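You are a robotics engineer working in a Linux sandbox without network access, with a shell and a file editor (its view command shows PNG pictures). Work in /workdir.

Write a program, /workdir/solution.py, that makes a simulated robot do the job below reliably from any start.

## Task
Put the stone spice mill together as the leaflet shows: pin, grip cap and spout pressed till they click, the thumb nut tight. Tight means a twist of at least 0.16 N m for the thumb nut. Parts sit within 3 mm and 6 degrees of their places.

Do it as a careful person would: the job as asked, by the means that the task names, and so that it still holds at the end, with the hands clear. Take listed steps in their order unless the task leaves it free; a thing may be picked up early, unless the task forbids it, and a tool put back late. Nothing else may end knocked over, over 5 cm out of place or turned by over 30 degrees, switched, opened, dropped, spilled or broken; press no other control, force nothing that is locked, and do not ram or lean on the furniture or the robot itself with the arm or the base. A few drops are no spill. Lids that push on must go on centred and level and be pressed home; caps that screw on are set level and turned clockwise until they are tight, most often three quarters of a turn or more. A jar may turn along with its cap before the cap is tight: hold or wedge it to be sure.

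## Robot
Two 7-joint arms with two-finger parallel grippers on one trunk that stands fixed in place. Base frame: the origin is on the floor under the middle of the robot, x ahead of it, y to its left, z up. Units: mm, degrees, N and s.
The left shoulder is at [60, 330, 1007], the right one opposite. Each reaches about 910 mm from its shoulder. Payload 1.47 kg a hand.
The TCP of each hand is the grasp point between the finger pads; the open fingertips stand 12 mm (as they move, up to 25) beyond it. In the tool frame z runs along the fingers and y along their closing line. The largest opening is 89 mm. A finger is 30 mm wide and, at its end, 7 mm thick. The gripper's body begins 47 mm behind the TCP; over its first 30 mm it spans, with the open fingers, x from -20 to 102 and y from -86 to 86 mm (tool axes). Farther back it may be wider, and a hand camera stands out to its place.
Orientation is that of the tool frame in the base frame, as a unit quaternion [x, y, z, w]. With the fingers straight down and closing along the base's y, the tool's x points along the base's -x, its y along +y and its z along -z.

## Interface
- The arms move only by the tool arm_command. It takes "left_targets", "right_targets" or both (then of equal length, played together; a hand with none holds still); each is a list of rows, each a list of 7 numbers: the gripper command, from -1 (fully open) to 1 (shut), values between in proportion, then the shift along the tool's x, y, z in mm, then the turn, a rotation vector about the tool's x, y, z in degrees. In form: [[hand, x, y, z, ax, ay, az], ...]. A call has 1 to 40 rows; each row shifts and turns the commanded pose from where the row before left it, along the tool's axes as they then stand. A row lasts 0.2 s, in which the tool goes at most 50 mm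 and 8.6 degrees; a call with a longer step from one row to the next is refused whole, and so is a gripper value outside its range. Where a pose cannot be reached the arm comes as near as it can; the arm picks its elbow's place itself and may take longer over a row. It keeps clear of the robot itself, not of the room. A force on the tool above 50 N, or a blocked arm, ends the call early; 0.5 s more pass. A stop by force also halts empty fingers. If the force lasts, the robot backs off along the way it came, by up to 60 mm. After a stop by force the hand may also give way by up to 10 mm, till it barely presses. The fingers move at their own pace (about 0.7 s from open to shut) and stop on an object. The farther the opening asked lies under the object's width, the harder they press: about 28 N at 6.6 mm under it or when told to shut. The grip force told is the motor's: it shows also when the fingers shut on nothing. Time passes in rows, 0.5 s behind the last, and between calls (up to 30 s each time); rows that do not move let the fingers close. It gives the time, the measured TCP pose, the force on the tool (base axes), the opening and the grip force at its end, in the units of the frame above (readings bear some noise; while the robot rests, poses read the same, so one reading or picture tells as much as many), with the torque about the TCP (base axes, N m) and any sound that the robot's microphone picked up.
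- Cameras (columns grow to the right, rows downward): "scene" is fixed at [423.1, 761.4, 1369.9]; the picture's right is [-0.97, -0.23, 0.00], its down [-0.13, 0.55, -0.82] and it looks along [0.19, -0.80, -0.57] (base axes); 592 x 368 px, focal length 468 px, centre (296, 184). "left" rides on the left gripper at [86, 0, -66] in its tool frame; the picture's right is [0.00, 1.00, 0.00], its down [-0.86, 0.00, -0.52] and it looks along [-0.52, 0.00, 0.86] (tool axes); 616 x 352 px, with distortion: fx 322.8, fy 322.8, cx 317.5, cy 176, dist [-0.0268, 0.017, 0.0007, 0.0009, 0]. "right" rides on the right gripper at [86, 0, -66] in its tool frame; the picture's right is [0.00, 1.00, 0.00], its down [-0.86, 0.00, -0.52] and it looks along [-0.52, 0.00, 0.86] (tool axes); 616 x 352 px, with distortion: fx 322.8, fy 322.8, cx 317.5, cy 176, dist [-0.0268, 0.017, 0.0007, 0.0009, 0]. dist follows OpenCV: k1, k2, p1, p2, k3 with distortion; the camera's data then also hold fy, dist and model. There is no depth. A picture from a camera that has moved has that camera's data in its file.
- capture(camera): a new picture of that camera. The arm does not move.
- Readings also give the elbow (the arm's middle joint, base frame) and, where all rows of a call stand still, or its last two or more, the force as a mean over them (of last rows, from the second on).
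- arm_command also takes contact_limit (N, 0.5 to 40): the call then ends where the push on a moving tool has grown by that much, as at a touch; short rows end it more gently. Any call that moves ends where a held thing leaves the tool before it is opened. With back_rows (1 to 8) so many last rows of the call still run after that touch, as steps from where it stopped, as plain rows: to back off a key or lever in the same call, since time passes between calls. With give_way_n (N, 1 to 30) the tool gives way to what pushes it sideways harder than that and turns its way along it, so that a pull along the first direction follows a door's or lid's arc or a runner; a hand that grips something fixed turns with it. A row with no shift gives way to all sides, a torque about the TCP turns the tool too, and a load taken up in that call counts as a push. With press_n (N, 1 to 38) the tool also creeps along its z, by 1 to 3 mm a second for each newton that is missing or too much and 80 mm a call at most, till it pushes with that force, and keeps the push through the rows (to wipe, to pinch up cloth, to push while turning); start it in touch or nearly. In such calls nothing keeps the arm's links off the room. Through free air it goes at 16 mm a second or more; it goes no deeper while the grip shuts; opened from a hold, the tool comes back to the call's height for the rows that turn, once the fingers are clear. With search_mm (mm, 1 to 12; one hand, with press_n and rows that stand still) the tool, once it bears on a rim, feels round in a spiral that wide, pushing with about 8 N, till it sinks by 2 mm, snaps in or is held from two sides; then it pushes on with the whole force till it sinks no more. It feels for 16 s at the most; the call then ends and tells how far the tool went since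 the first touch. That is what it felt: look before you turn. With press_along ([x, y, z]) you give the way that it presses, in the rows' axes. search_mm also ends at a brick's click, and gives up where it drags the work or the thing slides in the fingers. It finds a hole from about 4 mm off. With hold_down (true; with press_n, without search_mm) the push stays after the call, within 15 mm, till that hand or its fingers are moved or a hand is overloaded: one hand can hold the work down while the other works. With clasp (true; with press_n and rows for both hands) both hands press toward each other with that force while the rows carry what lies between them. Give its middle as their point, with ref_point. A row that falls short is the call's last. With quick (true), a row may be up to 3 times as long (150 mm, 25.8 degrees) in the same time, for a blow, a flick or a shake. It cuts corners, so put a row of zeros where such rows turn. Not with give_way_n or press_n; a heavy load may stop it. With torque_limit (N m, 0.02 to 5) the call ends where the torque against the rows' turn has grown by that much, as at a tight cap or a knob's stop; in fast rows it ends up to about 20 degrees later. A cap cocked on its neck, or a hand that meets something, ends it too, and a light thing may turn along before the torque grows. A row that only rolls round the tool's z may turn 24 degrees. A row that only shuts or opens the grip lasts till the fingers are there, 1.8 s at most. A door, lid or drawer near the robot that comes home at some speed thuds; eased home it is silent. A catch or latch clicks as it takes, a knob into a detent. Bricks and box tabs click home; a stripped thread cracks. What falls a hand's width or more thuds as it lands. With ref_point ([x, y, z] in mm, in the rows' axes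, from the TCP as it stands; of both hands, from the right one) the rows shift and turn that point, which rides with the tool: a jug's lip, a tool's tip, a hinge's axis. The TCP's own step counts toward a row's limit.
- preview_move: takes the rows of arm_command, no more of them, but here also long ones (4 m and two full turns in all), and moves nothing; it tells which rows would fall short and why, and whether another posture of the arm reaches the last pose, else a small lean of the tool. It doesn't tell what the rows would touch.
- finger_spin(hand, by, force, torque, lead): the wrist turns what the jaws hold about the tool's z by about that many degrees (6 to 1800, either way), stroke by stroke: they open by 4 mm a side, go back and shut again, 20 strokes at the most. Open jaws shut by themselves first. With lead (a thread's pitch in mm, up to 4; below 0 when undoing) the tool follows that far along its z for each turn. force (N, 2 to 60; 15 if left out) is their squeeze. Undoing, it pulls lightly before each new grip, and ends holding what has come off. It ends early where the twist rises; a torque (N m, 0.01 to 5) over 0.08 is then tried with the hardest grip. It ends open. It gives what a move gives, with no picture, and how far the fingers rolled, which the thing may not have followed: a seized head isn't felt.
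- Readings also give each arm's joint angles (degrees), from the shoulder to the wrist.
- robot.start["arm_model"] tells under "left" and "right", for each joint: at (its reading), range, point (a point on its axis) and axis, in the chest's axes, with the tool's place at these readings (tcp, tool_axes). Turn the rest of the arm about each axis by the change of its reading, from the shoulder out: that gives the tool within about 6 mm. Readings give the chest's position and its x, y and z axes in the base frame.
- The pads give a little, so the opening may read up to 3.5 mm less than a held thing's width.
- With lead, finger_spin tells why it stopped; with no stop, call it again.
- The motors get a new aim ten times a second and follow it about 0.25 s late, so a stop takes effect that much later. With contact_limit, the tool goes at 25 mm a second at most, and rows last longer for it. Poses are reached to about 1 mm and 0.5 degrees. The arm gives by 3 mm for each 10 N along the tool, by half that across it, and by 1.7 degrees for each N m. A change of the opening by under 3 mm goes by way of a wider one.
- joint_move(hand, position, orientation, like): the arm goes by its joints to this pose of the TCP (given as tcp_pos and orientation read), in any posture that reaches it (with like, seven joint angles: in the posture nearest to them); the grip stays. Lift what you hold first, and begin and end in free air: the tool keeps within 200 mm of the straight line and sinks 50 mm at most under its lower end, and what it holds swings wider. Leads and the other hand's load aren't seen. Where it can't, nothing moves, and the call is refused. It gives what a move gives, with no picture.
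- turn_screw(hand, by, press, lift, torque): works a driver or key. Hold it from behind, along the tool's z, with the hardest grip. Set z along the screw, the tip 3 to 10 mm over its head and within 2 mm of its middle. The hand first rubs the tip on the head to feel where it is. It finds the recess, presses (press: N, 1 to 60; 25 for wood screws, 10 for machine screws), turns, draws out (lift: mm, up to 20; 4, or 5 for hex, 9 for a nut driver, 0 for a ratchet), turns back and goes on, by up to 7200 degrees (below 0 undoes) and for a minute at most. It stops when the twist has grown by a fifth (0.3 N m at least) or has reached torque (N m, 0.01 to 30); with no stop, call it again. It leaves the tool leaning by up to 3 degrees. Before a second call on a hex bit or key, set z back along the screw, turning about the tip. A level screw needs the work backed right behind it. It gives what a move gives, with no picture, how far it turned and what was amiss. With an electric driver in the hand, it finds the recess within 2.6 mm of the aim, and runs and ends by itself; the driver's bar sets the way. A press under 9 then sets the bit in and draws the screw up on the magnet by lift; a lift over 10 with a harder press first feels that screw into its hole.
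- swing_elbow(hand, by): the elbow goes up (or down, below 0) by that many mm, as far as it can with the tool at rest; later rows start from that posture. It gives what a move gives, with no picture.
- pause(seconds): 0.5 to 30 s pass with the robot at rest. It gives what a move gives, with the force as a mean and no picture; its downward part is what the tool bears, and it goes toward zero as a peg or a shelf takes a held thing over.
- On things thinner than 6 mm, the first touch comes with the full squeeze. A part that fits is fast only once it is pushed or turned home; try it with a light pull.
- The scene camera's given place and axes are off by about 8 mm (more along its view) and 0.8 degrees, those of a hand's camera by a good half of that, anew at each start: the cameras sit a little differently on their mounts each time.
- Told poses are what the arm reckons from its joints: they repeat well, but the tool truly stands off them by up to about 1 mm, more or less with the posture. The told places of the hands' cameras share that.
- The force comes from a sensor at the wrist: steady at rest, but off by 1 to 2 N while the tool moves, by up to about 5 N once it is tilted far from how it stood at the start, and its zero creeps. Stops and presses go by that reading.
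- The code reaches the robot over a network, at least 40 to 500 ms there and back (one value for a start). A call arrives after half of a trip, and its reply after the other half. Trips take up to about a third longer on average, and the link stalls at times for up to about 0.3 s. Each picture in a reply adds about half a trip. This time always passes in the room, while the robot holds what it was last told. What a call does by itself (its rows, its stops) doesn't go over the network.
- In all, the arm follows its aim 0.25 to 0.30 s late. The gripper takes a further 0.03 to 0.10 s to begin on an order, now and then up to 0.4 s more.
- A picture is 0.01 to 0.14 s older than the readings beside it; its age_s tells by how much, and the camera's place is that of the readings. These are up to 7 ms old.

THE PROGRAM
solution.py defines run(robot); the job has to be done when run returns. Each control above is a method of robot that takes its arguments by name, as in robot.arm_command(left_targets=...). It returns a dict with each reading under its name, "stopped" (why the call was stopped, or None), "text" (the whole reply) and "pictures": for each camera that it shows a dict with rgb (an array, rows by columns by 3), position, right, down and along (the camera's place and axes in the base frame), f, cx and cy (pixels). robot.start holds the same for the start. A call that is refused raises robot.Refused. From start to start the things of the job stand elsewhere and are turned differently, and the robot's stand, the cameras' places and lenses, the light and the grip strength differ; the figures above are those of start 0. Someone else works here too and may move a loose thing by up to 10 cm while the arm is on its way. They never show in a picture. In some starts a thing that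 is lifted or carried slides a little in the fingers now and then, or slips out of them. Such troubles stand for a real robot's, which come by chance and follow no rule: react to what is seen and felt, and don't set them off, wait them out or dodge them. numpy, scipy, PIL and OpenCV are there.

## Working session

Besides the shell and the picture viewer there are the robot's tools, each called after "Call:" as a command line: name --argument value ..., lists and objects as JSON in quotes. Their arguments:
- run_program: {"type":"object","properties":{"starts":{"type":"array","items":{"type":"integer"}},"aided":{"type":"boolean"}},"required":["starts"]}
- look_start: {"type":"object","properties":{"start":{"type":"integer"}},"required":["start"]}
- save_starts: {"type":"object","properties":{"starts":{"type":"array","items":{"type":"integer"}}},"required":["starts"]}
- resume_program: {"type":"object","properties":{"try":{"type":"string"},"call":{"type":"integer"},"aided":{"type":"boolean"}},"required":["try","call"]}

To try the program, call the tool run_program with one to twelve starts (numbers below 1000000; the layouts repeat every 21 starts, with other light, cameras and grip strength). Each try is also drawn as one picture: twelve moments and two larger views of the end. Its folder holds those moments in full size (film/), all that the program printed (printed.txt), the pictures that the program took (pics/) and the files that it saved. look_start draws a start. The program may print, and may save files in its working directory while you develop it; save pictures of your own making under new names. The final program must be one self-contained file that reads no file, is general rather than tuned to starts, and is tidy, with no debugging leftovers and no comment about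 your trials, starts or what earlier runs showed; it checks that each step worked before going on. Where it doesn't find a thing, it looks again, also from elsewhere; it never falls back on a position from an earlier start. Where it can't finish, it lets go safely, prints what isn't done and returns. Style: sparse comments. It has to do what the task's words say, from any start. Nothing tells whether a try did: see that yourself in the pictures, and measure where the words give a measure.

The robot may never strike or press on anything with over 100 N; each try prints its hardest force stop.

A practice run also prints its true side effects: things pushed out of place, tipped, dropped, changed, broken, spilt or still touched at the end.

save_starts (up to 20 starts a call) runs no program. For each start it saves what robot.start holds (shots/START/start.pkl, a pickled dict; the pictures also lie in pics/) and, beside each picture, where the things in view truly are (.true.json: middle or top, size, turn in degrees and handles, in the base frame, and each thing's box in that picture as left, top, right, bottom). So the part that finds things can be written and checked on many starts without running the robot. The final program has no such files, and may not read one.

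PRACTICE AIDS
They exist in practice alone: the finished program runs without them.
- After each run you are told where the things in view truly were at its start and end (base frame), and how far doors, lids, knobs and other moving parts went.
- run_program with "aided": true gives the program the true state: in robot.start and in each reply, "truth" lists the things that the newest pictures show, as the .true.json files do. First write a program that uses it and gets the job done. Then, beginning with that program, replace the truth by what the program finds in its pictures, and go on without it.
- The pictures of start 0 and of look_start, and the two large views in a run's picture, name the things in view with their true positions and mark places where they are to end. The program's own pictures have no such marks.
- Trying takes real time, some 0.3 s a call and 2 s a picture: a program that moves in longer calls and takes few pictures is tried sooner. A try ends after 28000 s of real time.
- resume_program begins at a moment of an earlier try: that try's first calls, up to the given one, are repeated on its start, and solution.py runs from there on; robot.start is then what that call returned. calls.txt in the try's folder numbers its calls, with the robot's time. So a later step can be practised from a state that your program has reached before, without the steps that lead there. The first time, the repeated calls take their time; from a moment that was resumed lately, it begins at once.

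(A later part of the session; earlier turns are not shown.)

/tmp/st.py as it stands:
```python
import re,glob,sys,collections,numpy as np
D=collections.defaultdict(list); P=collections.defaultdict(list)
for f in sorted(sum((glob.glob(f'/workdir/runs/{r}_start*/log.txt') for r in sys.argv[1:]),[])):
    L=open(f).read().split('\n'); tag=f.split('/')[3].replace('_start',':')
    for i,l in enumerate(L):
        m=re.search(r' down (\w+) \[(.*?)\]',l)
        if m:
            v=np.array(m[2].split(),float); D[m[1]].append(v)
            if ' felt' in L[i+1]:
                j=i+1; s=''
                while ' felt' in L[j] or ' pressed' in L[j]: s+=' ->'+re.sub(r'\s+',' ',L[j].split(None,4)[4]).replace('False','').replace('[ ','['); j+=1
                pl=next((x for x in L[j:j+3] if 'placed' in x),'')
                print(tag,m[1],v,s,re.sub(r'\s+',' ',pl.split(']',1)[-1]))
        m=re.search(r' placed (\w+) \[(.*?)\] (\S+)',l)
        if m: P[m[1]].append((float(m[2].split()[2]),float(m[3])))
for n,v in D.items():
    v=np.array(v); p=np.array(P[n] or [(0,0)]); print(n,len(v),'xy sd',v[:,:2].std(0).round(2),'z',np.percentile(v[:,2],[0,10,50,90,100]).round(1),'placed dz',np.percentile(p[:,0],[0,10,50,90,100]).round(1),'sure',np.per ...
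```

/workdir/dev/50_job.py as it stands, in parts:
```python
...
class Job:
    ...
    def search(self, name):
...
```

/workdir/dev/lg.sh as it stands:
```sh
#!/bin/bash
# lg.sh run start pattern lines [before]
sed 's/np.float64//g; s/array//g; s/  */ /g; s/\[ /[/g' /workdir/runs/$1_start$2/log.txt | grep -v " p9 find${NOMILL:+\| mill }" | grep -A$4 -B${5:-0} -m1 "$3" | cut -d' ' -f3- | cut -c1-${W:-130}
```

```bash
cd /workdir/dev; NOMILL=1 W=120 ./lg.sh 020 54 "plan spacer" 18; echo; NOMILL=1 W=120 ./lg.sh 020 52 "slid base" 6;  for s in 52 55 50; do echo == $s; NOMILL=1 W=120 ./lg.sh 020 $s "slipped" 9 1; done; python3 /tmp/st.py 020 | head -14| cut -c1-150
```

```text
p12 plan spacer 5.7 spacer (('left', 0, 21, 0), -39) None False
p13 pick spacer [-6.3 -0.8 0. ] 0.0 0.0 true[51.6 -41. -0.4]
p13 TROUBLE spacer the brass spacer is not where it should be 
p15 glimpse spacer [([587., 104., 738.]), ([485., 110., 740.]), ([485., 83., 740.])]
p17 checked spacer 0.65 [587.1 104.9 728.7] 2 true d[-1. -0.6 1.5] tilt0 wide 15
p17 plan spacer 8.8 spacer (('left', 0, 21, 0), 23) None False
p18 pick spacer [-0.9 -0.4 0. ] 0.0 0.28 true[-0.2 -0.5 1.3]
p18 TROUBLE spacer the brass spacer is not where it should be 
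p20 glimpse spacer [([587., 104., 738.])]
p22 checked spacer 0.62 [587. 103.9 729.1] 2 true d[-0.8 0.2 1.1] tilt0 wide 20
p22 plan spacer 12.6 spacer (('left', 1, 35, 0), 8) None False
p23 pick spacer [-0.9 0.2 0. ] 0.0 0.51 true[-0.2 -0.1 0.9]
p23 shut 18.9 [-0. 0.4 1.1] [0.6 1.2 0.5]
p24 held spacer [-0. 0. -2.8] 0.57 0.46 true[-0. -0.2 1. ] tilt1 xy[0.7 -0. ] 0.67
p24 down spacer [0.6 -0.2 37.1] [0.7 1.5 -0.4] False
p24 felt [-1.4 -0.2 -2.5] [1.9 1.3 1.4] False
p25 placed spacer [-0.3 -0.1 2.8] 0.54 true[-1.6 0. -0.5]
p25 plan stone 2.2 stone (('left', 0, 14, 0), -79) None False
p26 pick stone [-2.3 -1.8 0. ] -1.0 0.66 true[0.7 1.6 -0.4] yaw-0.2

p15 slid base [7.1 2.8 -0.2] [0.18 -0.26 0.53] 8.4 None
p16 plan spacer 21.5 spacer (('left', 1, 36, 0), -34) None False
p17 pick spacer [3.1 0.5 0. ] 0.0 0.0 true[-15.6 -69. -0.1]
p17 TROUBLE spacer the brass spacer is not where it should be 
p19 glimpse spacer [([806., -33., 738.])]
p21 checked spacer 0.68 [805.3 -33.2 730.1] 0 true d[-0.3 0.2 0. ] tilt0 wide 19
p21 plan spacer 8.5 spacer (('right', 0, 28, 0), 8) None False
== 52
p44 shut 23.9 [0. 0.5 -0.1] [-1.3 -0.7 0.3]
p44 TROUBLE steel the steel washer slipped out of the fingers 
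p46 glimpse steel [([627., -249., 745.])]
p48 checked steel 0.63 [627.2 -250.2 743.1] 0 true d[-0.2 0.2 0. ] tilt0 wide 46
p48 plan steel 5.1 steel (('right', 0, 14, 0), 74) None False
p49 pick steel [-0.4 1.2 0. ] 0.0 0.45 true[0.2 -1. -0.1]
p49 shut 25.7 [0.3 -0.7 -0.1] [-1.3 -0.3 0. ]
p50 held steel [-0. 0. 4.5] 0.18 0.09 true[-0.9 -0.8 0.2] tilt1 xy[-0.5 -0.3] 0.14
p50 down steel [-0.3 -0.1 -0.3] [-1.4 -0.5 0.2] False
p51 placed steel [-0.4 -0.3 -1.6] 0.56 true[0.4 -0.6 0.7]
p51 plan nut 1.5 nut (('right', 0, 28, 0), -27) None False
== 55
p36 shut 24.5 [0.3 -0.2 0.8] [-0.6 -0.4 -0.6]
p36 TROUBLE steel the steel washer slipped out of the fingers 
p38 glimpse steel [([752., -212., 745.])]
p40 checked steel 0.63 [751.7 -212. 743. ] 0 true d[-0.7 -0. 0.2] tilt0 wide 38
p40 plan steel 3.4 steel (('right', 0, 28, 0), -73) None False
p41 pick steel [-0.1 -0.9 0. ] 0.0 0.54 true[-0.6 0.8 0. ]
p41 shut 25.6 [0.1 0.3 -0. ] [0.1 1.5 -1.3]
p42 held steel [-0. 0. 0.3] 0.17 0.17 true[-0.3 -1.3 -0.3] tilt1 xy[-0.1 -0. ] 0.18
p42 down steel [0.4 0.6 0.5] [-2.6 -1.9 2.7] False
p43 placed steel [0.5 0.7 1.8] 0.68 true[-0.3 -0.4 0.2]
p43 plan nut 0.5 nut (('right', 0, 21, 0), 27) None False
== 50
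p52 down cup [1. -0.5 13.9] [-1. -0.5 0.2] False
p52 TROUBLE cup the flour cup slipped out of the fingers 
p54 glimpse cup [([757., 19., 765.])]
p56 checked cup 0.68 [757.7 18.5 747.1] 0 true d[-0.7 -0.5 1. ] tilt0 wide 54
p56 plan sieve 31.7 sieve (('right', 1, 35, 0), 11) (([658., 185., 729.]), 0) False
p57 pick sieve [1.2 0.1 0. ] 0.0 0.6 true[-0.3 -0.4 0.9]
p57 shut 55.2 [-0.4 -0. 0.5] [-0.2 -0.3 -0.5]
p58 held sieve [-0. -0.1 0.3] 0.39 0.37 true[-1.1 -0.6 0.2] xy[-0.3 -0.3] 0.42
p58 aside sieve 0 [0.2 0.1 0.1] [0.2 0.2 0.1]
p58 plan sieve 9.5 sieve (('left', 0, 14, 0), -6) None False
p59 pick sieve [-0. -0.9 0. ] 0.0 0.5 true[-0.9 0.3 0.9]
020:44 steel [ 0.4 -0.6  3. ]  ->[-0.8 -2. -1.2] [0.8 -0.5 0.7]   0.69 true[-0.9 -0.7 0.3]
020:44 nut [0.9 0.7 5. ]  ->[-0.1 -0.4 1. ] [1.3 0.9 0.6]   0.61 true[-0.9 -0.6 0.6]
020:45 sieve [ 1.  -0.6  6. ]  ->[-2.2 -0.7 -1. ] [0. 0.3 1.4]   0.56 true[-2.4 -1.4 -0.2]
020:45 spout [1.2 0.6 9.8]  ->[-0.3 -1.3 -0. ] [-0.1 1.7 0.7] True  0.63 true[-0.3 -0.2 0.4] yaw0.7
020:46 pin [ 0.9  0.7 22.1]  ->[-1.4 -0.8 0.5] [-0.3 0.5 0.4] True  0.55 true[ 0.2 -0.5 -0. ]
020:47 sieve [-0.3  0.3  6.9]  ->[-0.7 -1. -0.1] [0.9 0.6 0.4]   0.65 true[-0.2 -1.4 0.1]
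020:47 spout [ 0.1 -0.6  8.1]  ->[-0.3 -0.8 0.5] [-0.3 -0.9 0.9] True  0.68 true[-1.1 -0.2 -0.3] yaw-0.6
020:48 bar [ 0.4 -0.3 23.1]  ->[-0.5 -0.3 -0.5] [-1.9 5.1 10.1]   0.81 true[-1.4 0. -0.8] yaw-0.6
020:48 steel [ 0.3 -0.8  3.6]  ->[-0.6 -2.3 0.3] [-0.8 -1.2 1.7]   0.65 true[-0.4 0.2 0.2]
020:50 bar [-0.   0.3  8.8]  ->[-0.5 -0.1 -0.1] [-0.5 0.6 4.5]   0.74 true[-0.7 -0.4 0.5] yaw0.2
020:50 cup [ 1.1 -0.1  9.7]  ->[0.7 0. 9.2] [0.7 -2.5 7.1]  ->[0.1 0.8 9.6] [0.1 -2.1 7.5]  ->[-1.2 0.9 9.4] [0.8 -0.2 6.7]  
020:50 sieve [0.3 0.  6.1]  ->[0.2 -1. -0.5] [-1.1 -0.5 1.1]   0.54 true[-0.2 -0.5 2.4]
020:51 pin [-0.4  0.2 21. ]  ->[-1.6 -0.8 0.3] [-0.4 -0.5 0.5] True  0.58 true[-0.1 0.9 1.2]
020:51 sieve [ 0.1 -0.1  7.7]  ->[-3.2 -0.7 -1.5] [7.3 4.3 7.5]   0.51 true[-1.3 -0.7 1.4]
```

```bash
cd /workdir/dev; export OMP_NUM_THREADS=1; for f in ../runs/01[79]_*/log.txt ../runs/020_*/log.txt; do grep -A3 "plan steel" $f | grep -v lost | head -3 | tr '\n' ' ' | sed 's/.*plan steel [0-9.]* steel//; s/None False.*pick steel\[*[^]]*\]//; s/[0-9]*s #[0-9]* p[0-9]*//; s/  */ /g; s/np.float64//g' | tr -d "'" | cut -c1-100; echo; done | awk 'NF' | sort -t's' -k2 | awk '{print}' | python3 -c "
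import sys,re
L=[(float(re.search(r'shut (\S+)',l)[1]),l.strip()) for l in sys.stdin if 'shut' in l]
L.sort(); print([w for w,_ in L]); [print(l) for _,l in L[:7]+L[-2:]]"; grep -B6 -A2 "steel washer slipped" ../runs/020_start55/trace.txt | grep -v "^##" | cut -c1-200; echo; grep -A12 "plan cup" ../runs/020_start50/trace.txt | tail -22 | cut -c1-190 | grep -v "^--" | sed 's/ q\[.*//' | tail -14
```

```text
[23.9, 23.9, 23.9, 24.0, 24.0, 24.0, 24.0, 24.0, 24.1, 24.3, 24.4, 24.4, 24.4, 24.4, 24.4, 24.5, 24.5, 24.7, 24.8, 24.8, 24.8, 24.9, 25.2]
((right, 0, 14, 0), 44) 0.0 0.45 true[-0.1 -0.3 -0.1] shut 23.9 [ 0. 0.5 -0.1] [-1.3 -0.7 0.3]
((right, 0, 42, 0), -64) 0.0 0.65 true[-0.7 -0.3 -0.4] shut 23.9 [-0.2 0.4 0.7] [ 0.8 -0.2 0.1]
((right, 0, 42, 0), -72) 0.0 0.54 true[-0. 1.4 0.5] shut 23.9 [0.4 0.3 0.4] [ 0.4 -0.4 -0.2]
((left, 0, 14, 0), -58) 0.0 0.48 true[-0.1 0.9 -0.8] shut 24.0 [-0.2 -0.1 -0.4] [-0.1 -0.1 0.1]
((right, 0, 14, 0), 44) 0.0 0.59 true[-0.6 -2.2 -0.6] shut 24.0 [-0.1 -0.4 0.3] [ 0.4 -0.3 0.2]
((right, 0, 14, 0), 51) 0.0 0.5 true[-0.2 -1.5 -0.1] shut 24.0 [ 0.6 -0.2 -0.1] [0.1 0.2 0.2]
((right, 0, 28, 0), -5) 0.0 0.59 true[-0.9 0.2 -0.7] shut 24.0 [ 0.1 0.8 -0.2] [-0.1 0.3 0.2]
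((right, 0, 14, 0), 57) 0.0 0.51 true[-0.3 -2.5 -0.2] shut 24.9 [ 0.3 -0.4 -0.3] [ 0.3 -0.8 0.7]
((right, 0, 14, 0), 67) 0.0 0.52 true[ 0.5 -0.9 0.1] shut 25.2 [ 0.6 -0.3 0.2] [-0.6 -0.3 -0.1]
#103 289.3 r n23 {} p[ 750.3 -214.1  788. ] hd57 ln28 miss2.9 F[-1.2 -0.4 -0.7] T[ 0.08 -0.17 -0.07] w40.0 g0.1 q[8, 48, -4, 83, 41, 38, -82] []
#105 292.1 r n9 {'contact_limit': 3} p[ 751.4 -213.2  768.9] hd57 ln28 miss1.1 F[-0.6 -0.2 -0.6] T[ 0.05 -0.09 -0.02] w40.0 g0.1 q[8, 50, -3, 83, 42, 37, -83] []
#106 293.8 r n3 {} p[ 751.4 -213.2  769. ] hd57 ln28 miss0.9 F[-0.6 -0.4 -0.6] T[ 0.09 -0.09 -0.02] w24.5 g28.3 q[8, 50, -3, 83, 42, 37, -83] []
#107 295.8 r n5 {} p[ 751.5 -213.8  790.4] hd57 ln28 miss1.1 F[-0.9 -0.5 -0.2] T[ 0.06 -0.11 -0.04] w0.0 g22.3 q[8, 48, -4, 83, 41, 38, -81] ['stopped in row 5 (right hand): the held thing left the to
#108 298.5 r n10 {} p[ 750.8 -213.7  880.7] hd57 ln28 miss0.8 F[-0.8 -0.6 -0.4] T[ 0.09 -0.1  -0.03] w0.0 g22.1 q[9, 39, -6, 82, 36, 46, -75] []
#109 302.0 r n14 {} p[ 625.7  -11.1 1060.7] hd29 ln31 miss0.7 F[-0.7  0.2 -0.9] T[-0.01 -0.13 -0.04] w0.0 g22.4 q[38, 12, -10, 99, 3, 38, -2] []

#191 643.3 r n9 {} p[578.9 164.9 820.3] hd40 ln15 miss0.6 F[-0.1  0.1 -0.2] T[0.01 0.   0.  ] w62.0 g0.0
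## plan cup 20.7 cup (('left', 2, 12, 0), -2) None False
#192 662.4 r n25 {} p[ 352.  -400.7 1030.4] hd0 ln10 miss2.9 F[0.2 0.2 0. ] T[-0.02  0.06 -0.01] w62.0 g0.0
#193 667.1 l n19 {} p[579.5 164.  804.3] hd-20 ln12 miss0.6 F[-0.8 -0.9  0.3] T[ 0.12 -0.12  0.03] w60.5 g0.1
##  pick cup [ 0.2 -0.4  0. ] 0.0 0.54 true[ 0.8 -0.2  0.9]
#195 670.5 l n9 {'contact_limit': 3} p[579.5 163.9 781.4] hd-20 ln12 miss0.5 F[-0.8 -0.7  0.2] T[ 0.11 -0.12  0.02] w60.5 g0.0
#196 672.2 l n3 {} p[579.5 163.9 781.8] hd-20 ln12 miss0.8 F[-0.7 -0.7  0.2] T[ 0.11 -0.11  0.02] w50.8 g27.7
##  shut 50.8 [-0.1  0.2  0.5] [-0.7 -0.7  0.2]
#197 674.1 l n5 {} p[579.6 163.7 803.7] hd-20 ln12 miss0.7 F[-0.7 -0.7 -0.2] T[ 0.11 -0.11  0.03] w50.8 g27.8
#198 683.6 l n35 {} p[758.5  18.1 826.9] hd-10 ln12 miss0.7 F[-0.6 -0.7 -0.3] T[ 0.11 -0.1   0.02] w50.8 g27.7
##  held cup [0.1 0.1 0.2] 0.64 0.6 true[-0.2 -0.5  0.8] xy[-0.   0.1] 0.61
##  mill [-0.4  0.3 -1.2] -0.1 0.14 true[ 0.2 -0.8  1.5] yaw0.5
#200 691.5 l n29 {} p[ 562.    43.7 1059.8] hd-30 ln12 miss0.9 F[-0.7 -0.9 -0.2] T[ 0.14 -0.11  0.04] w50.5 g25.8
##  mill found 0.37 [-3.3  3.7 -0.6] true[ 3.1 -4.2  0.9] yaw-1.3
```

```bash
cd /workdir/dev; ls; wc -l [0-9][0-9]_*.py dbg.py; cat build.sh
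```

```text
10_geom.py
20_sight.py
22_shapes.py
24_scene.py
30_hand.py
40_plan.py
50_job.py
ba.json
ba.py
base0.py
bench.py
build.sh
c1.py
c2.py
c3.py
c4.py
c5.py
cal.json
dbg.py
drop.py
e1.py
ed.py
ex1.py
ex2.py
ex3.py
ex4.py
ex5.py
ex6.py
exh.py
feas.py
k1.py
lg.sh
lib.py
map.py
mont.py
off.py
old
prof.py
pw.py
sv.py
t1.py
t10.py
t11.py
t12.py
t13.py
t14.py
t15.py
t16.py
t17.py
t18.py
t19.py
t2.py
t20.py
t21.py
t22.py
t23.py
t24.py
t25.py
t26.py
t27.py
t28.py
t29.py
t3.py
t30.py
t31.py
t32.py
t33.py
t34.py
t35.py
t36.py
t4.py
t5.py
t6.py
t7.py
t8.py
t9.py
v1.py
   302 10_geom.py
   267 20_sight.py
    66 22_shapes.py
   390 24_scene.py
   206 30_hand.py
   252 40_plan.py
   524 50_job.py
    48 dbg.py
  2055 total
#!/bin/bash
cd /workdir/dev; cat [0-9][0-9]_*.py dbg.py $1 > ../solution.py; python3 -m py_compile ../solution.py && python3 -m pyflakes ../solution.py 2>/dev/null | head
```

```bash
cd /workdir/dev; cat 50_job.py
```

```text
LOOSE = ("stone", "rest", "cup", "sieve", "spout", "bar", "grip", "cap", "nut", "spacer", "pin", "steel", "leather")
CLICKS = {"pin": (0, 0, 76), "cap": (0, 0, 19), "spout": (-8, 0, 3)}
FAINT = {"pin": 0.1, "steel": 0.15, "stone": 0.35}
TABLE_GUESS, NUT_TRAVEL, NUT_PITCH = 730.0, 7.5, 1.25
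STONE_PLAY = np.array([1.1, 0.6, 3.5])


class Job:
    def __init__(self, robot):
        self.robot, self.scene = robot, Scene(TABLE_GUESS)
        self.hands = [Hand(robot, name, self.scene) for name in ("left", "right")]
        self.planner = Planner(self.scene, self.hands)
        self.placed, self.done = set(), set()

    def use(self, hand):
        for other in self.hands:
            if other is not hand or abs(hand.joints[2]) > 60:
                other.park()
        return hand

    def lose(self, name):
        """Forgets where a thing is, and what was done with it."""
        for part in () if name == "base" else (name, *self.scene.riders(name)):
            self.scene.take(part)
            self.placed.discard(part)
            self.done.discard(part)
        raise Trouble(f"the {TITLES[name]} is not where it should be")

    def survey(self):
        scene, seen, fingers = self.scene, {}, {}
        for hand in self.hands:
            seen[hand] = []
            for x, y in ((400, 200), (600, 220), (780, 180)):
                hand.move(Frame([x, hand.side * y, 1050], attitude(0, 31)), step=40, rest=3)
                seen[hand].append(hand.look())
                if x == 600:
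                    fingers[hand] = seen[hand][-1:]
                    for width in (45, 8):
                        hand.open_to(width, 6)
                        fingers[hand].append(hand.look())
                    hand.asked = FULL_OPEN
            hand.park()
            calibrate(hand, fingers[hand])
            hand.table_tint = table_tint(seen[hand], scene.table_z)
        views = sum(seen.values(), [])
        sure, mill = scene.find_mill([seen[hand][k] for k in (1, 2, 0) for hand in self.hands])
        if sure < 0.3:
            raise Trouble("the mill is not in sight")
        scene.table_z = np.mean([calibrate(hand, fingers[hand], seen[hand], mill).p[2] for hand in self.hands]) + 0.4
        scene.put("base", refine(views, "base", Frame([*mill.p[:2], scene.table_z], mill.R), [2, 2, 0, 0, 0, 2]))
        scene.find_table(views)
        sure, leaflet = scene.find_leaflet(views)
        if sure > 0.6:
            scene.put("leaflet", leaflet)
        for group in (LOOSE[:2], LOOSE[2:]):
            for least, name in product((0.45, 0.28), group):
                if name not in scene.things:
                    scene.find(views, name, least)
            for name in [name for name in group if name not in scene.things]:
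                with suppress(Trouble):
                    self.search(name)
        LOG("survey", round(scene.table_z, 1), ERR(scene))

    def view_of(self, name, spot, shift, lowest):
        """A picture of a spot, shifted to the side, from as low as is safe with the named thing anywhere below."""
        scene, solids, options = self.scene, self.scene.solids(), []
        for hand, height in product(self.hands, range(lowest, 351, 40)):
            heading = hand.radial(spot)
            place = spot * LEVEL + spin(heading) @ [-70, shift, scene.table_z + height]
            tool = hand.within_reach(Frame(place, attitude(heading, 31)))
            close = max(0, 20 + SHAPES[name].high[2] - scene.gap(hand.balls(tool, FULL_OPEN), solids))
            options.append((height + 10 * close + np.linalg.norm(spot - hand.shoulder) + 150 * hand.parked, hand, tool))
        _, hand, tool = min(options, key=first)
        self.use(hand).asked = FULL_OPEN
        hand.travel(tool)
        return hand.look()

    def sightings(self, name):
        """Looks where a thing was last seen, then over the whole table, and checks each lead from two sides."""
        scene, checked = self.scene, []
        centre = np.append(scene.corners.mean(0), scene.table_z)
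        last = scene.last_seen.get(name, centre)
        spots = [centre + 0.6 * (np.append(p, scene.table_z) - centre)
                 for p in (*scene.corners, *(scene.corners + np.roll(scene.corners, 1, 0)) / 2)]
        for spot in [last, *sorted(spots, key=lambda p: np.linalg.norm(p - last))]:
            wide = self.view_of(name, spot, 0, 230)
            self.follow_others(wide, name)
            leads = [at @ SHAPES[name].middle for sure, at in scene.locate([wide], name, True)[:3] if sure > 0.2]
            LOG("glimpse", name, [p.round() for p in leads])
            for lead in leads + [spot] * (spot is last):
                if all(np.linalg.norm((lead - other)[:2]) > 35 for other in checked):
                    checked.append(lead)
                    views = [self.view_of(name, lead, shift, 130) for shift in (-100, 100)] + [wide]
                    for sure, at in scene.locate(views, name, True, lead)[:1]:
                        LOG("checked", name, round(sure, 2), at.p.round(1), round(at.tilt), POSE(name, at), "wide", SHOT(wide))
                        yield sure, at, views

    def search(self, name):
        scene, best = self.scene, (0, None, None)
        for sighting in self.sightings(name):
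            best = max(best, sighting, key=first)
            if best[0] > 0.32:
                break
        if best[0] < 0.22:
            raise Trouble(f"the {TITLES[name]} is not in sight")
        scene.note(best[2], name, best[1])
        if scene.near_seat(name, scene.things[name], 15 if name == "stone" else 6):
            self.seated(name, name not in (*CLICKS, "nut", "stone"))

    def seated(self, name, fits):
        self.scene.carriers[name] = "stone" if name == "bar" else SEATS[name][0]
        self.placed.add(name)
        if fits:
            self.done.add(name)

    def follow_mill(self, view):
        """Measures the mill anew; tells whether it is still about where it was."""
        scene, before = self.scene, self.scene.things["base"]
        found, sure = None, -1
        for rise in (0, -1.5, 1.5):
            if sure < 0.68:
                guess = Frame([*before.p[:2], scene.table_z + rise], before.R)
                found, sure = max((found, sure), scene.track(view, "base", guess, within=10, height=0.5), key=itemgetter(1))
        LOG(" mill", (found.p - before.p).round(1), round(wrap(found.yaw - before.yaw), 1), round(sure, 2), OFF("base", found))
        if sure < 0.35 or apron(view, found) < -0.3:
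            return False
        scene.put("base", found)
        return True

    def find_mill(self, hand):
        scene = self.scene
        for back in (90, 160):
            heading = hand.radial(scene.things["base"].p)
            place = scene.things["base"].p - back * spin(heading)[:, 0] + 330 * UP
            R = spin(heading - hand.tool.heading) @ hand.tool.R if hand.part else attitude(heading, 31)
            hand.travel(hand.within_reach(Frame(place, R)))
            sure, mill = scene.find_mill([hand.look()])
            LOG(" mill found", round(sure, 2), mill and (mill.p - scene.things["base"].p).round(1), mill and OFF("base", mill))
            if sure > 0.3:
                return scene.put("base", mill)
        raise Trouble("the mill is not in sight")

    def follow_seat(self, view, name):
        """Measures the mill and the part of it that the named one goes on."""
        scene = self.scene
        if not self.follow_mill(view):
            return False
        if name == "bar":
            self.stone_error(view)
        elif SEATS[name][0] == "stone":
            stone = scene.things["stone"]
            bar, sure = scene.track(view, "bar", scene.things["bar"], within=1, swing=9)
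            slack = wrap(bar.yaw - stone.yaw, 180)
            LOG(" on bar", round(slack, 1), round(sure, 2), OFF("stone", stone))
            if sure > 0.25:
                scene.put("stone", stone @ Frame(R=spin(slack - np.clip(slack, -0.7, 0.7))))
                scene.things["bar"] = Frame(scene.things["bar"].p, bar.R)
        elif name == "sieve":
            cup, sure = scene.track(view, "cup", scene.things["cup"], within=3)
            LOG(" on cup", (cup.p - scene.things["cup"].p).round(1), round(sure, 2), OFF("cup", cup))
            if sure > 0.3:
                scene.put("cup", cup)
        return True

    def follow_others(self, view, skip):
        for name in LOOSE:
            if name in self.scene.things and name not in self.placed and name != skip and not self.scene.carriers.get(name):
                sure, share = judge([view], name, self.scene.things[name], self.scene.screens(name))
                if share > 0.8 and sure < 0.2 and self.scene.track(view, name, self.scene.things[name])[1] < 0.25:
                    LOG(" lost sight of", name)
                    self.scene.find([view], name)

    def close_on(self, name, grasp):
        """Measures a thing from just above, goes down and shuts the fingers on it."""
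        scene, hand, at = self.scene, self.use(grasp.hand), self.scene.things[name]
        hold, hand.asked, fallen = grasp.tool.inverse @ at, grasp.opening, at.tilt > 6
        heights = (at @ SHAPES[name].points)[:, 2] - (at @ grasp.point)[2]
        hand.travel(hand.within_reach(grasp.tool + max(self.planner.rise(name, at), heights.max() + 15) * UP, FULL_SPAN))
        view = hand.look()
        found, sure = scene.track(view, name, at, swing=12 if name == "stone" else 6 * (name in KEYED or fallen))
        LOG(" pick", name, (found.p - at.p).round(1), round(wrap(found.yaw - at.yaw), 1), round(sure, 2), POSE(name, found) if fallen else OFF(name, found))
        if sure < min(FAINT.get(name, 0.3), 0.2 if fallen else 1):
            self.lose(name)
        scene.put(name, found)
        self.follow_others(view, name)
        tool = found @ hold.inverse
        if scene.gap(hand.balls(tool, hand.asked), self.planner.obstacles(name, at)) < -0.5:
            raise Trouble(f"the way to the {TITLES[name]} is blocked")
        hand.descend(tool - 2.5 * grasp.shallow * UP, limit=3)
        if hand.tool.p[2] > tool.p[2] + (5 if fallen else 2.5):
            self.lose(name)
        hand.open_to(0, 3)
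        LOG(" shut", hand.width, (hand.tool.p - tool.p).round(1), hand.force)
        if not max(0.8, grasp.width - 4.5 - 3 * fallen) < hand.width < grasp.width + 3 + 4 * fallen:
            self.lose(name)
        return hand, centred(hand.tool.inverse @ found, hold, grasp.point)

    def take_hold(self, name, grasp):
        hand, hand.hold = self.close_on(name, grasp)
        hand.part, hand.span = name, hand.width
        self.scene.take(name)
        self.placed.discard(name)
        return hand

    def slide(self, move):
        """Draws the stone or the mill along the table."""
        scene, name = self.scene, move.name
        hand, hold = self.close_on(name, move.grasp)
        before = scene.things[name]
        hand.move(Frame(hand.aim.p + (move.stop @ hold.inverse.p - hand.aim.p) * LEVEL, move.stop.R @ hold.R.T), 4, rest=2)
        LOG(" slid", name, hand.force, hand.torque, hand.width, hand.stopped)
        after = hand.tool @ hold
        scene.put(name, Frame([*after.p[:2], before.p[2]], spin(after.yaw)))
        hand.asked = move.grasp.opening
        hand.move(hand.within_reach(hand.aim + 75 * UP, FULL_SPAN), 12, wait=3, rest=2)
        if name == "base":
            return self.find_mill(hand)
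        found, sure = scene.track(hand.look(), name, scene.things[name], within=15, swing=24)
        LOG(" slid to", (found.p - scene.things[name].p).round(1), round(wrap(found.yaw - after.yaw)), round(sure, 2), OFF(name, found))
        scene.put(name, found)
        if sure < 0.55:
            scene.take(name)

    def has_slid(self, hand, view):
        """Checks how the part sits in the fingers."""
        name, held = hand.part, hand.tool @ hand.hold
        found, sure = plumb(view, name, held, np.arange(-24, 13, 1.5), ())
        LOG(" held", name, (found.p - held.p).round(1), round(sure, 2), round(judge([view], name, held)[0], 2), OFF(name, held), XY(view, name, held))
        if name in (*FAINT, "leather") or abs(found.p[2] - held.p[2]) < 2.5 or sure < max(0.35, judge([view], name, held)[0] + 0.12):
            return False
        hand.hold = hand.tool.inverse @ refine([view], name, found, [0.5, 0.5, 2, 0.5, 0.5, name in KEYED])
        return True

    def hover(self, hand, stop=None):
        """Brings the held part over its seat or the stop, as the picture there shows both; gives the frame to let go in."""
        scene, name, measured = self.scene, hand.part, False
        for _ in range(5):
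            goal = stop or scene.seat(name)
            place = self.planner.landing(name, hand, hand.hold, hand.span + 1.5, goal).place
            if place is None:
                raise Trouble(f"the {TITLES[name]} cannot be set down as it is held")
            hand.travel(Frame(goal.p + self.planner.rise(name, goal) * UP, place.R) @ hand.hold.inverse)
            view = hand.look()
            if self.has_slid(hand, view):
                continue
            if stop:
                return place
            view.screens.append((SHAPES[name], hand.tool @ hand.hold))
            if not self.follow_seat(view, name) and not measured:
                self.find_mill(hand)
                measured = True
                continue
            place = scene.seat(name) @ goal.inverse @ place
            if np.linalg.norm((place.p - hand.tool @ hand.hold.p) * LEVEL) < 6:
                return place
        raise Trouble(f"the place for the {TITLES[name]} could not be measured")

    def release(self, hand, at, rise):
        name, hand.part = hand.part, None
        hand.asked = hand.span + 1.5 + ROOM_TO_RELEASE
        self.scene.put(name, at)
        hand.move(hand.within_reach(hand.aim + rise * UP, FULL_SPAN), 12, wait=2, rest=2)

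    def set_aside(self, hand, stop):
        name, place = hand.part, self.hover(hand, stop)
        drop = place.p[2] - stop.p[2]
        hand.descend(place @ hand.hold.inverse - (0 if drop else 4) * UP, (4,), limit=3)
        LOG(" aside", name, round(place.tilt), (hand.tool @ hand.hold.p - place.p).round(1), hand.force)
        self.release(hand, Frame(stop.p, place.R), np.ptp((place @ SHAPES[name].points)[:, 2]) + 15)

    def lower(self, hand, place):
        """Takes the held part down to its place, feeling for the way where it bears; tells whether it got there."""
        name, hand.clicked = hand.part, False
        drop, goal = place.p[2] - self.scene.seat(name).p[2], place @ hand.hold.inverse
        beyond, near = 0 if drop > 1 else 2.5, 5 if name in CLICKS else 2.5

        def short():
            return hand.tool.p[2] - goal.p[2]

        hand.descend(goal - beyond * UP, (beyond, SEATS[name][2] - drop + beyond))
        LOG(" down", name, (hand.tool.p - goal.p).round(1), hand.force, hand.clicked)
        if name == "stone":
            return short() < 40
        if name in ("leather", "grip") and short() < SEATS[name][2] - drop - 6:
            if short() > near:
                hand.descend(goal, limit=7)
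            return True
        for _ in range(3):
            if short() < (near if name in ("cap", "sieve") else 2.5) or hand.clicked:
                break
            near = 1.4 if name == "sieve" else near
            if name == "bar" and short() < 13:
                middle = Frame(hand.tool @ hand.hold.p)
                hand.press(4, [moved(hand.aim, [*1.2 * spin(a)[0], 0, 0, 2.5 * np.sin(np.radians(a / 2.5))], middle) for a in range(0, 901, 45)])
            else:
                hand.press(8, search_mm=4)
            LOG(" felt", (hand.tool.p - goal.p).round(1), hand.force, hand.clicked)
        for force in (12, 18) if name in CLICKS and short() < near else ():
            if not hand.clicked:
                hand.press(force)
                LOG(" pressed", force, (hand.tool.p - goal.p).round(1), hand.force, hand.clicked)
        return hand.clicked or short() < near

    def insert(self, hand):
        scene, name = self.scene, hand.part
        for _ in range(2):
            place = self.hover(hand)
            if self.lower(hand, place):
                return self.leave(hand, Frame([*place.p[:2], scene.seat(name).p[2]], place.R))
            hand.rise(scene.seat(name).p[2] + SEATS[name][2] + 22 - (hand.tool @ hand.hold).p[2])
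        if name == "bar":
            self.done.discard("stone")
        raise Trouble(f"the {TITLES[name]} does not go on")

    def leave(self, hand, at):
        """Lets go of a part on its seat, and looks whether it stays there."""
        scene, name = self.scene, hand.part
        if name == "stone":
            at = self.centre_stone(hand)
        astray = (hand.tool @ hand.hold.p - at.p) * LEVEL
        self.release(hand, at, SEATS[name][2] + 25)
        self.seated(name, False)
        view = hand.look()
        self.follow_mill(view)
        if name == "stone":
            fits = (abs(self.stone_error(view)) < STONE_PLAY).all()
        else:
            found, sure = max((plumb(view, name, scene.things[name] + share * astray, np.arange(-3, 4, 1.5), scene.screens(name))
                               for share in (0, 0.5, 1)), key=itemgetter(1))
            LOG(" placed", name, (found.p - scene.things[name].p).round(1), round(sure, 2), OFF(name, scene.things[name]))
            fits = hand.clicked if name in CLICKS else name != "nut"
            if sure < FAINT.get(name, 0.2) and not hand.clicked:
                self.lose(name)
        if fits:
            self.done.add(name)

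    def stone_error(self, view):
        """Measures the stone on the mill: how far it is off along its slot, across it, and in yaw."""
        scene = self.scene
        found, sure = scene.track(view, "stone", scene.things["stone"], within=4, swing=6)
        if sure > FAINT["stone"]:
            scene.put("stone", found)
        error = scene.seat("stone").inverse @ scene.things["stone"]
        LOG(" stone", error.p[:2].round(2), round(error.yaw, 1), round(sure, 2), OFF("stone", found))
        return np.append(error.p[:2], error.yaw)

    def centre_stone(self, hand):
        """Nudges the held stone until its eye is centred on the pin, as the drive bar needs it; gives its frame."""
        scene, floor = self.scene, hand.aim.p[2] - 1
        for ease in np.linspace(0.5, 1, 9):
            view, held = hand.look(), hand.tool @ hand.hold
            scene.put("stone", Frame([*held.p[:2], scene.seat("stone").p[2]], spin(held.yaw)))
            self.follow_mill(view)
            error, at = self.stone_error(view), scene.things.pop("stone")
            hand.hold = hand.tool.inverse @ at
            if (abs(error) < ease * STONE_PLAY).all() or ease == 1:
                return at
            seat = scene.seat("stone")
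            goal = Frame(seat.p, at.R if abs(error[2]) < 1.5 else seat.R) @ hand.hold.inverse
            goal.p[2] = floor
            hand.follow([hand.aim + 3 * UP, goal + 3 * UP, goal + 3 * UP, goal + UP, goal], rest=1)

    def poke(self, name):
        """Presses a part home with the shut fingertips."""
        scene = self.scene
        point, solids = scene.things[name] @ CLICKS[name], scene.solids([name])
        poses = [(hand, grasp_at(point, 0, heading, lean), lean) for hand in self.hands for lean in (4, 8, 12, 18, 24)
                 for heading in (scene.things[name].yaw + np.arange(0, 360, 180 if name == "spout" else 15))]
        cost, hand, tool = min(((hand.strain(tool + (name == "spout") * 17 * UP, solids, 0, 30) + lean / 3, hand, tool) for hand, tool, lean in poses), key=first)
        if cost == np.inf:
            raise Trouble(f"no hand can press on the {TITLES[name]}")
        self.use(hand).asked = 0
        hand.travel(tool + 40 * UP)
        before = scene.things[name]
        if not self.follow_seat(hand.look(), name):
            return self.find_mill(hand)
        tool, hand.clicked = scene.things[name] @ before.inverse @ tool, False
        hand.descend(tool - 2 * UP, (4,))
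        for force in (15, 28):
            if not hand.clicked:
                hand.press(force)
                LOG(" poked", force, (hand.tool.p - tool.p).round(1), hand.force, hand.clicked)
        home = hand.clicked or -2.5 < hand.tool.p[2] - tool.p[2] < 0.8
        hand.rise(40)
        if not home:
            self.lose(name)
        self.done.add(name)

    def screw(self):
        """Runs the nut down stroke by stroke, then tightens it till the twist rises at once, time after time."""
        scene = self.scene
        hand, lean, start, end = self.planner.strokes(scene.seat("nut").p + 5 * UP)
        LOG("strokes", hand.name, lean, round(start), round(end))

        def pose(angle, pitch=NUT_PITCH):
            return grasp_at(scene.seat("nut").p + (5 - angle * pitch / 360) * UP, 27, start - angle, lean)

        def angle():
            return (start - hand.tool.heading + 20) % 360 - 20

        self.use(hand).asked = 27 + ROOM_TO_RELEASE
        hand.travel(pose(0) + 25 * UP)
        if not self.follow_mill(hand.look()):
            return self.find_mill(hand)
        hand.descend(pose(0))
        turned, stops, snug, stroke = 0, 0, False, start - end
        while stops < 6 and turned < 3600:
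            if snug:
                hand.open_to(0, 4)
                while snug and stops < 6 and angle() < stroke - 16:
                    snug = hand.follow([pose(a) for a in np.arange(angle() + 4, stroke, 4)[:8]], torque_limit=0.28)
                    stops = snug * (stops + 1)
                    LOG(" tighten", snug, round(angle(), 1), hand.width, hand.force, hand.torque)
            else:
                hand.asked = 22.5
                snug = hand.follow([pose(a) for a in np.linspace(0, stroke, int(stroke / 8) + 2)], wait=2, torque_limit=0.15)
            turned += max(angle(), 40)
            LOG(" stroke", round(turned), snug, hand.width, hand.force, hand.torque)
            if hand.width < 20:
                self.lose("nut")
            if stops < 6:
                hand.asked = 27 + ROOM_TO_RELEASE
                hand.follow([pose(a, 0) for a in np.linspace(angle(), 0, int(abs(angle()) / 20) + 2)], wait=2, rest=1, quick=True)
        fast = stops == 6 and hand.follow([hand.aim + height * UP for height in (1, 2, 3, 4)], contact_limit=4)
        hand.asked = 27 + ROOM_TO_RELEASE
        hand.move(hand.aim + 35 * UP, wait=2, rest=2)
        LOG(" fast", fast, hand.look() and OFF("nut", scene.seat("nut")))
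        if not fast:
            raise Trouble("the thumb nut does not come tight")
        scene.put("nut", scene.seat("nut") - NUT_TRAVEL * UP)
        self.done.add("nut")

    def carry_out(self, move):
        if move.slide:
            return self.slide(move)
        at = self.scene.things[move.name]
        hand = self.take_hold(move.name, move.grasp)
        hand.rise(self.planner.rise(move.name, at), 8)
        if move.stop is None:
            return self.insert(hand)
        self.set_aside(hand, move.stop)
        if at.tilt > 6:
            self.scene.take(move.name)

    def advance(self, name):
        """Does the next thing that the part still needs."""
        scene = self.scene
        if name not in scene.things:
            self.search(name)
        elif name not in self.placed:
            move = self.planner.choose(name)
            if move.grasp is None:
                scene.take(name)
                raise Trouble(f"no hand can get at the {TITLES[name]}")
            self.carry_out(move)
        elif name == "stone":
            grasps = self.planner.grasps(name, scene.things[name])
            if not grasps:
                raise Trouble("no hand can centre the top stone")
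            self.leave(self.take_hold(name, grasps[0]), None)
        elif name == "nut":
            self.screw()
        else:
            self.poke(name)

    def put_down(self, hand):
        name, held, best = hand.part, hand.tool @ hand.hold, (np.inf, None)
        for spot, yaw in product(self.planner.free_spots(name, held.p), range(0, 360, 30)):
            if best[0] > 25:
                stop = posed(name, spin(yaw) @ (held.R if held.tilt > 6 else spin(held.yaw)), spot, self.scene.table_z)
                best = min(best, (self.planner.landing(name, hand, hand.hold, hand.span + 1.5, stop).cost, stop), key=first)
        if best[1] is None:
            raise Trouble(f"there is no room to put the {TITLES[name]} down")
        self.set_aside(hand, best[1])
        self.scene.take(name)

    def recover(self):
        """Empties the hands safely and lifts them clear."""
        for hand in self.hands:
            if not hand.parked:
                if not hand.part and hand.asked < hand.width:
                    hand.open_to(min(hand.width + ROOM_TO_RELEASE, FULL_OPEN))
                hand.rise(np.clip(self.scene.table_z + 260 - hand.tool.p[2], 0, 90))
                if hand.part:
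                    self.put_down(hand)

    def assemble(self):
        effort, shaken = Counter(), False
        while name := next((name for name in SEATS if name not in self.done), None):
            effort[name] += 1
            if effort[name] > 40:
                raise Trouble(f"the {TITLES[name]} could not be fitted")
            try:
                if shaken:
                    self.recover()
                    self.find_mill(self.use(min(self.hands, key=lambda hand: hand.parked)))
                shaken = False
                self.advance(name)
            except (Trouble, self.robot.Refused) as trouble:
                print(f"{TITLES[name]}: {trouble}")
                LOG("TROUBLE", name, trouble, WHERE(self, name))
                for hand in self.hands:
                    hand.mishaps += [hand.heading_for] * (not hand.parked)
                effort[name] += 3
                shaken = True


def run(robot):
    job = Job(robot)
    try:
        job.survey()
        job.assemble()
    except Exception as trouble:
        print(f"Stopped: {trouble}.")
        LOG("STOPPED", __import__("traceback").format_exc()[-900:])
    with suppress(Trouble, robot.Refused):
        job.recover()
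    for hand in job.hands:
        with suppress(Trouble, robot.Refused):
            hand.park()
    left = [TITLES[name] for name in SEATS if name not in job.done]
    print(f"Not done: {', '.join(left)}." if left else "The mill is assembled.")
```

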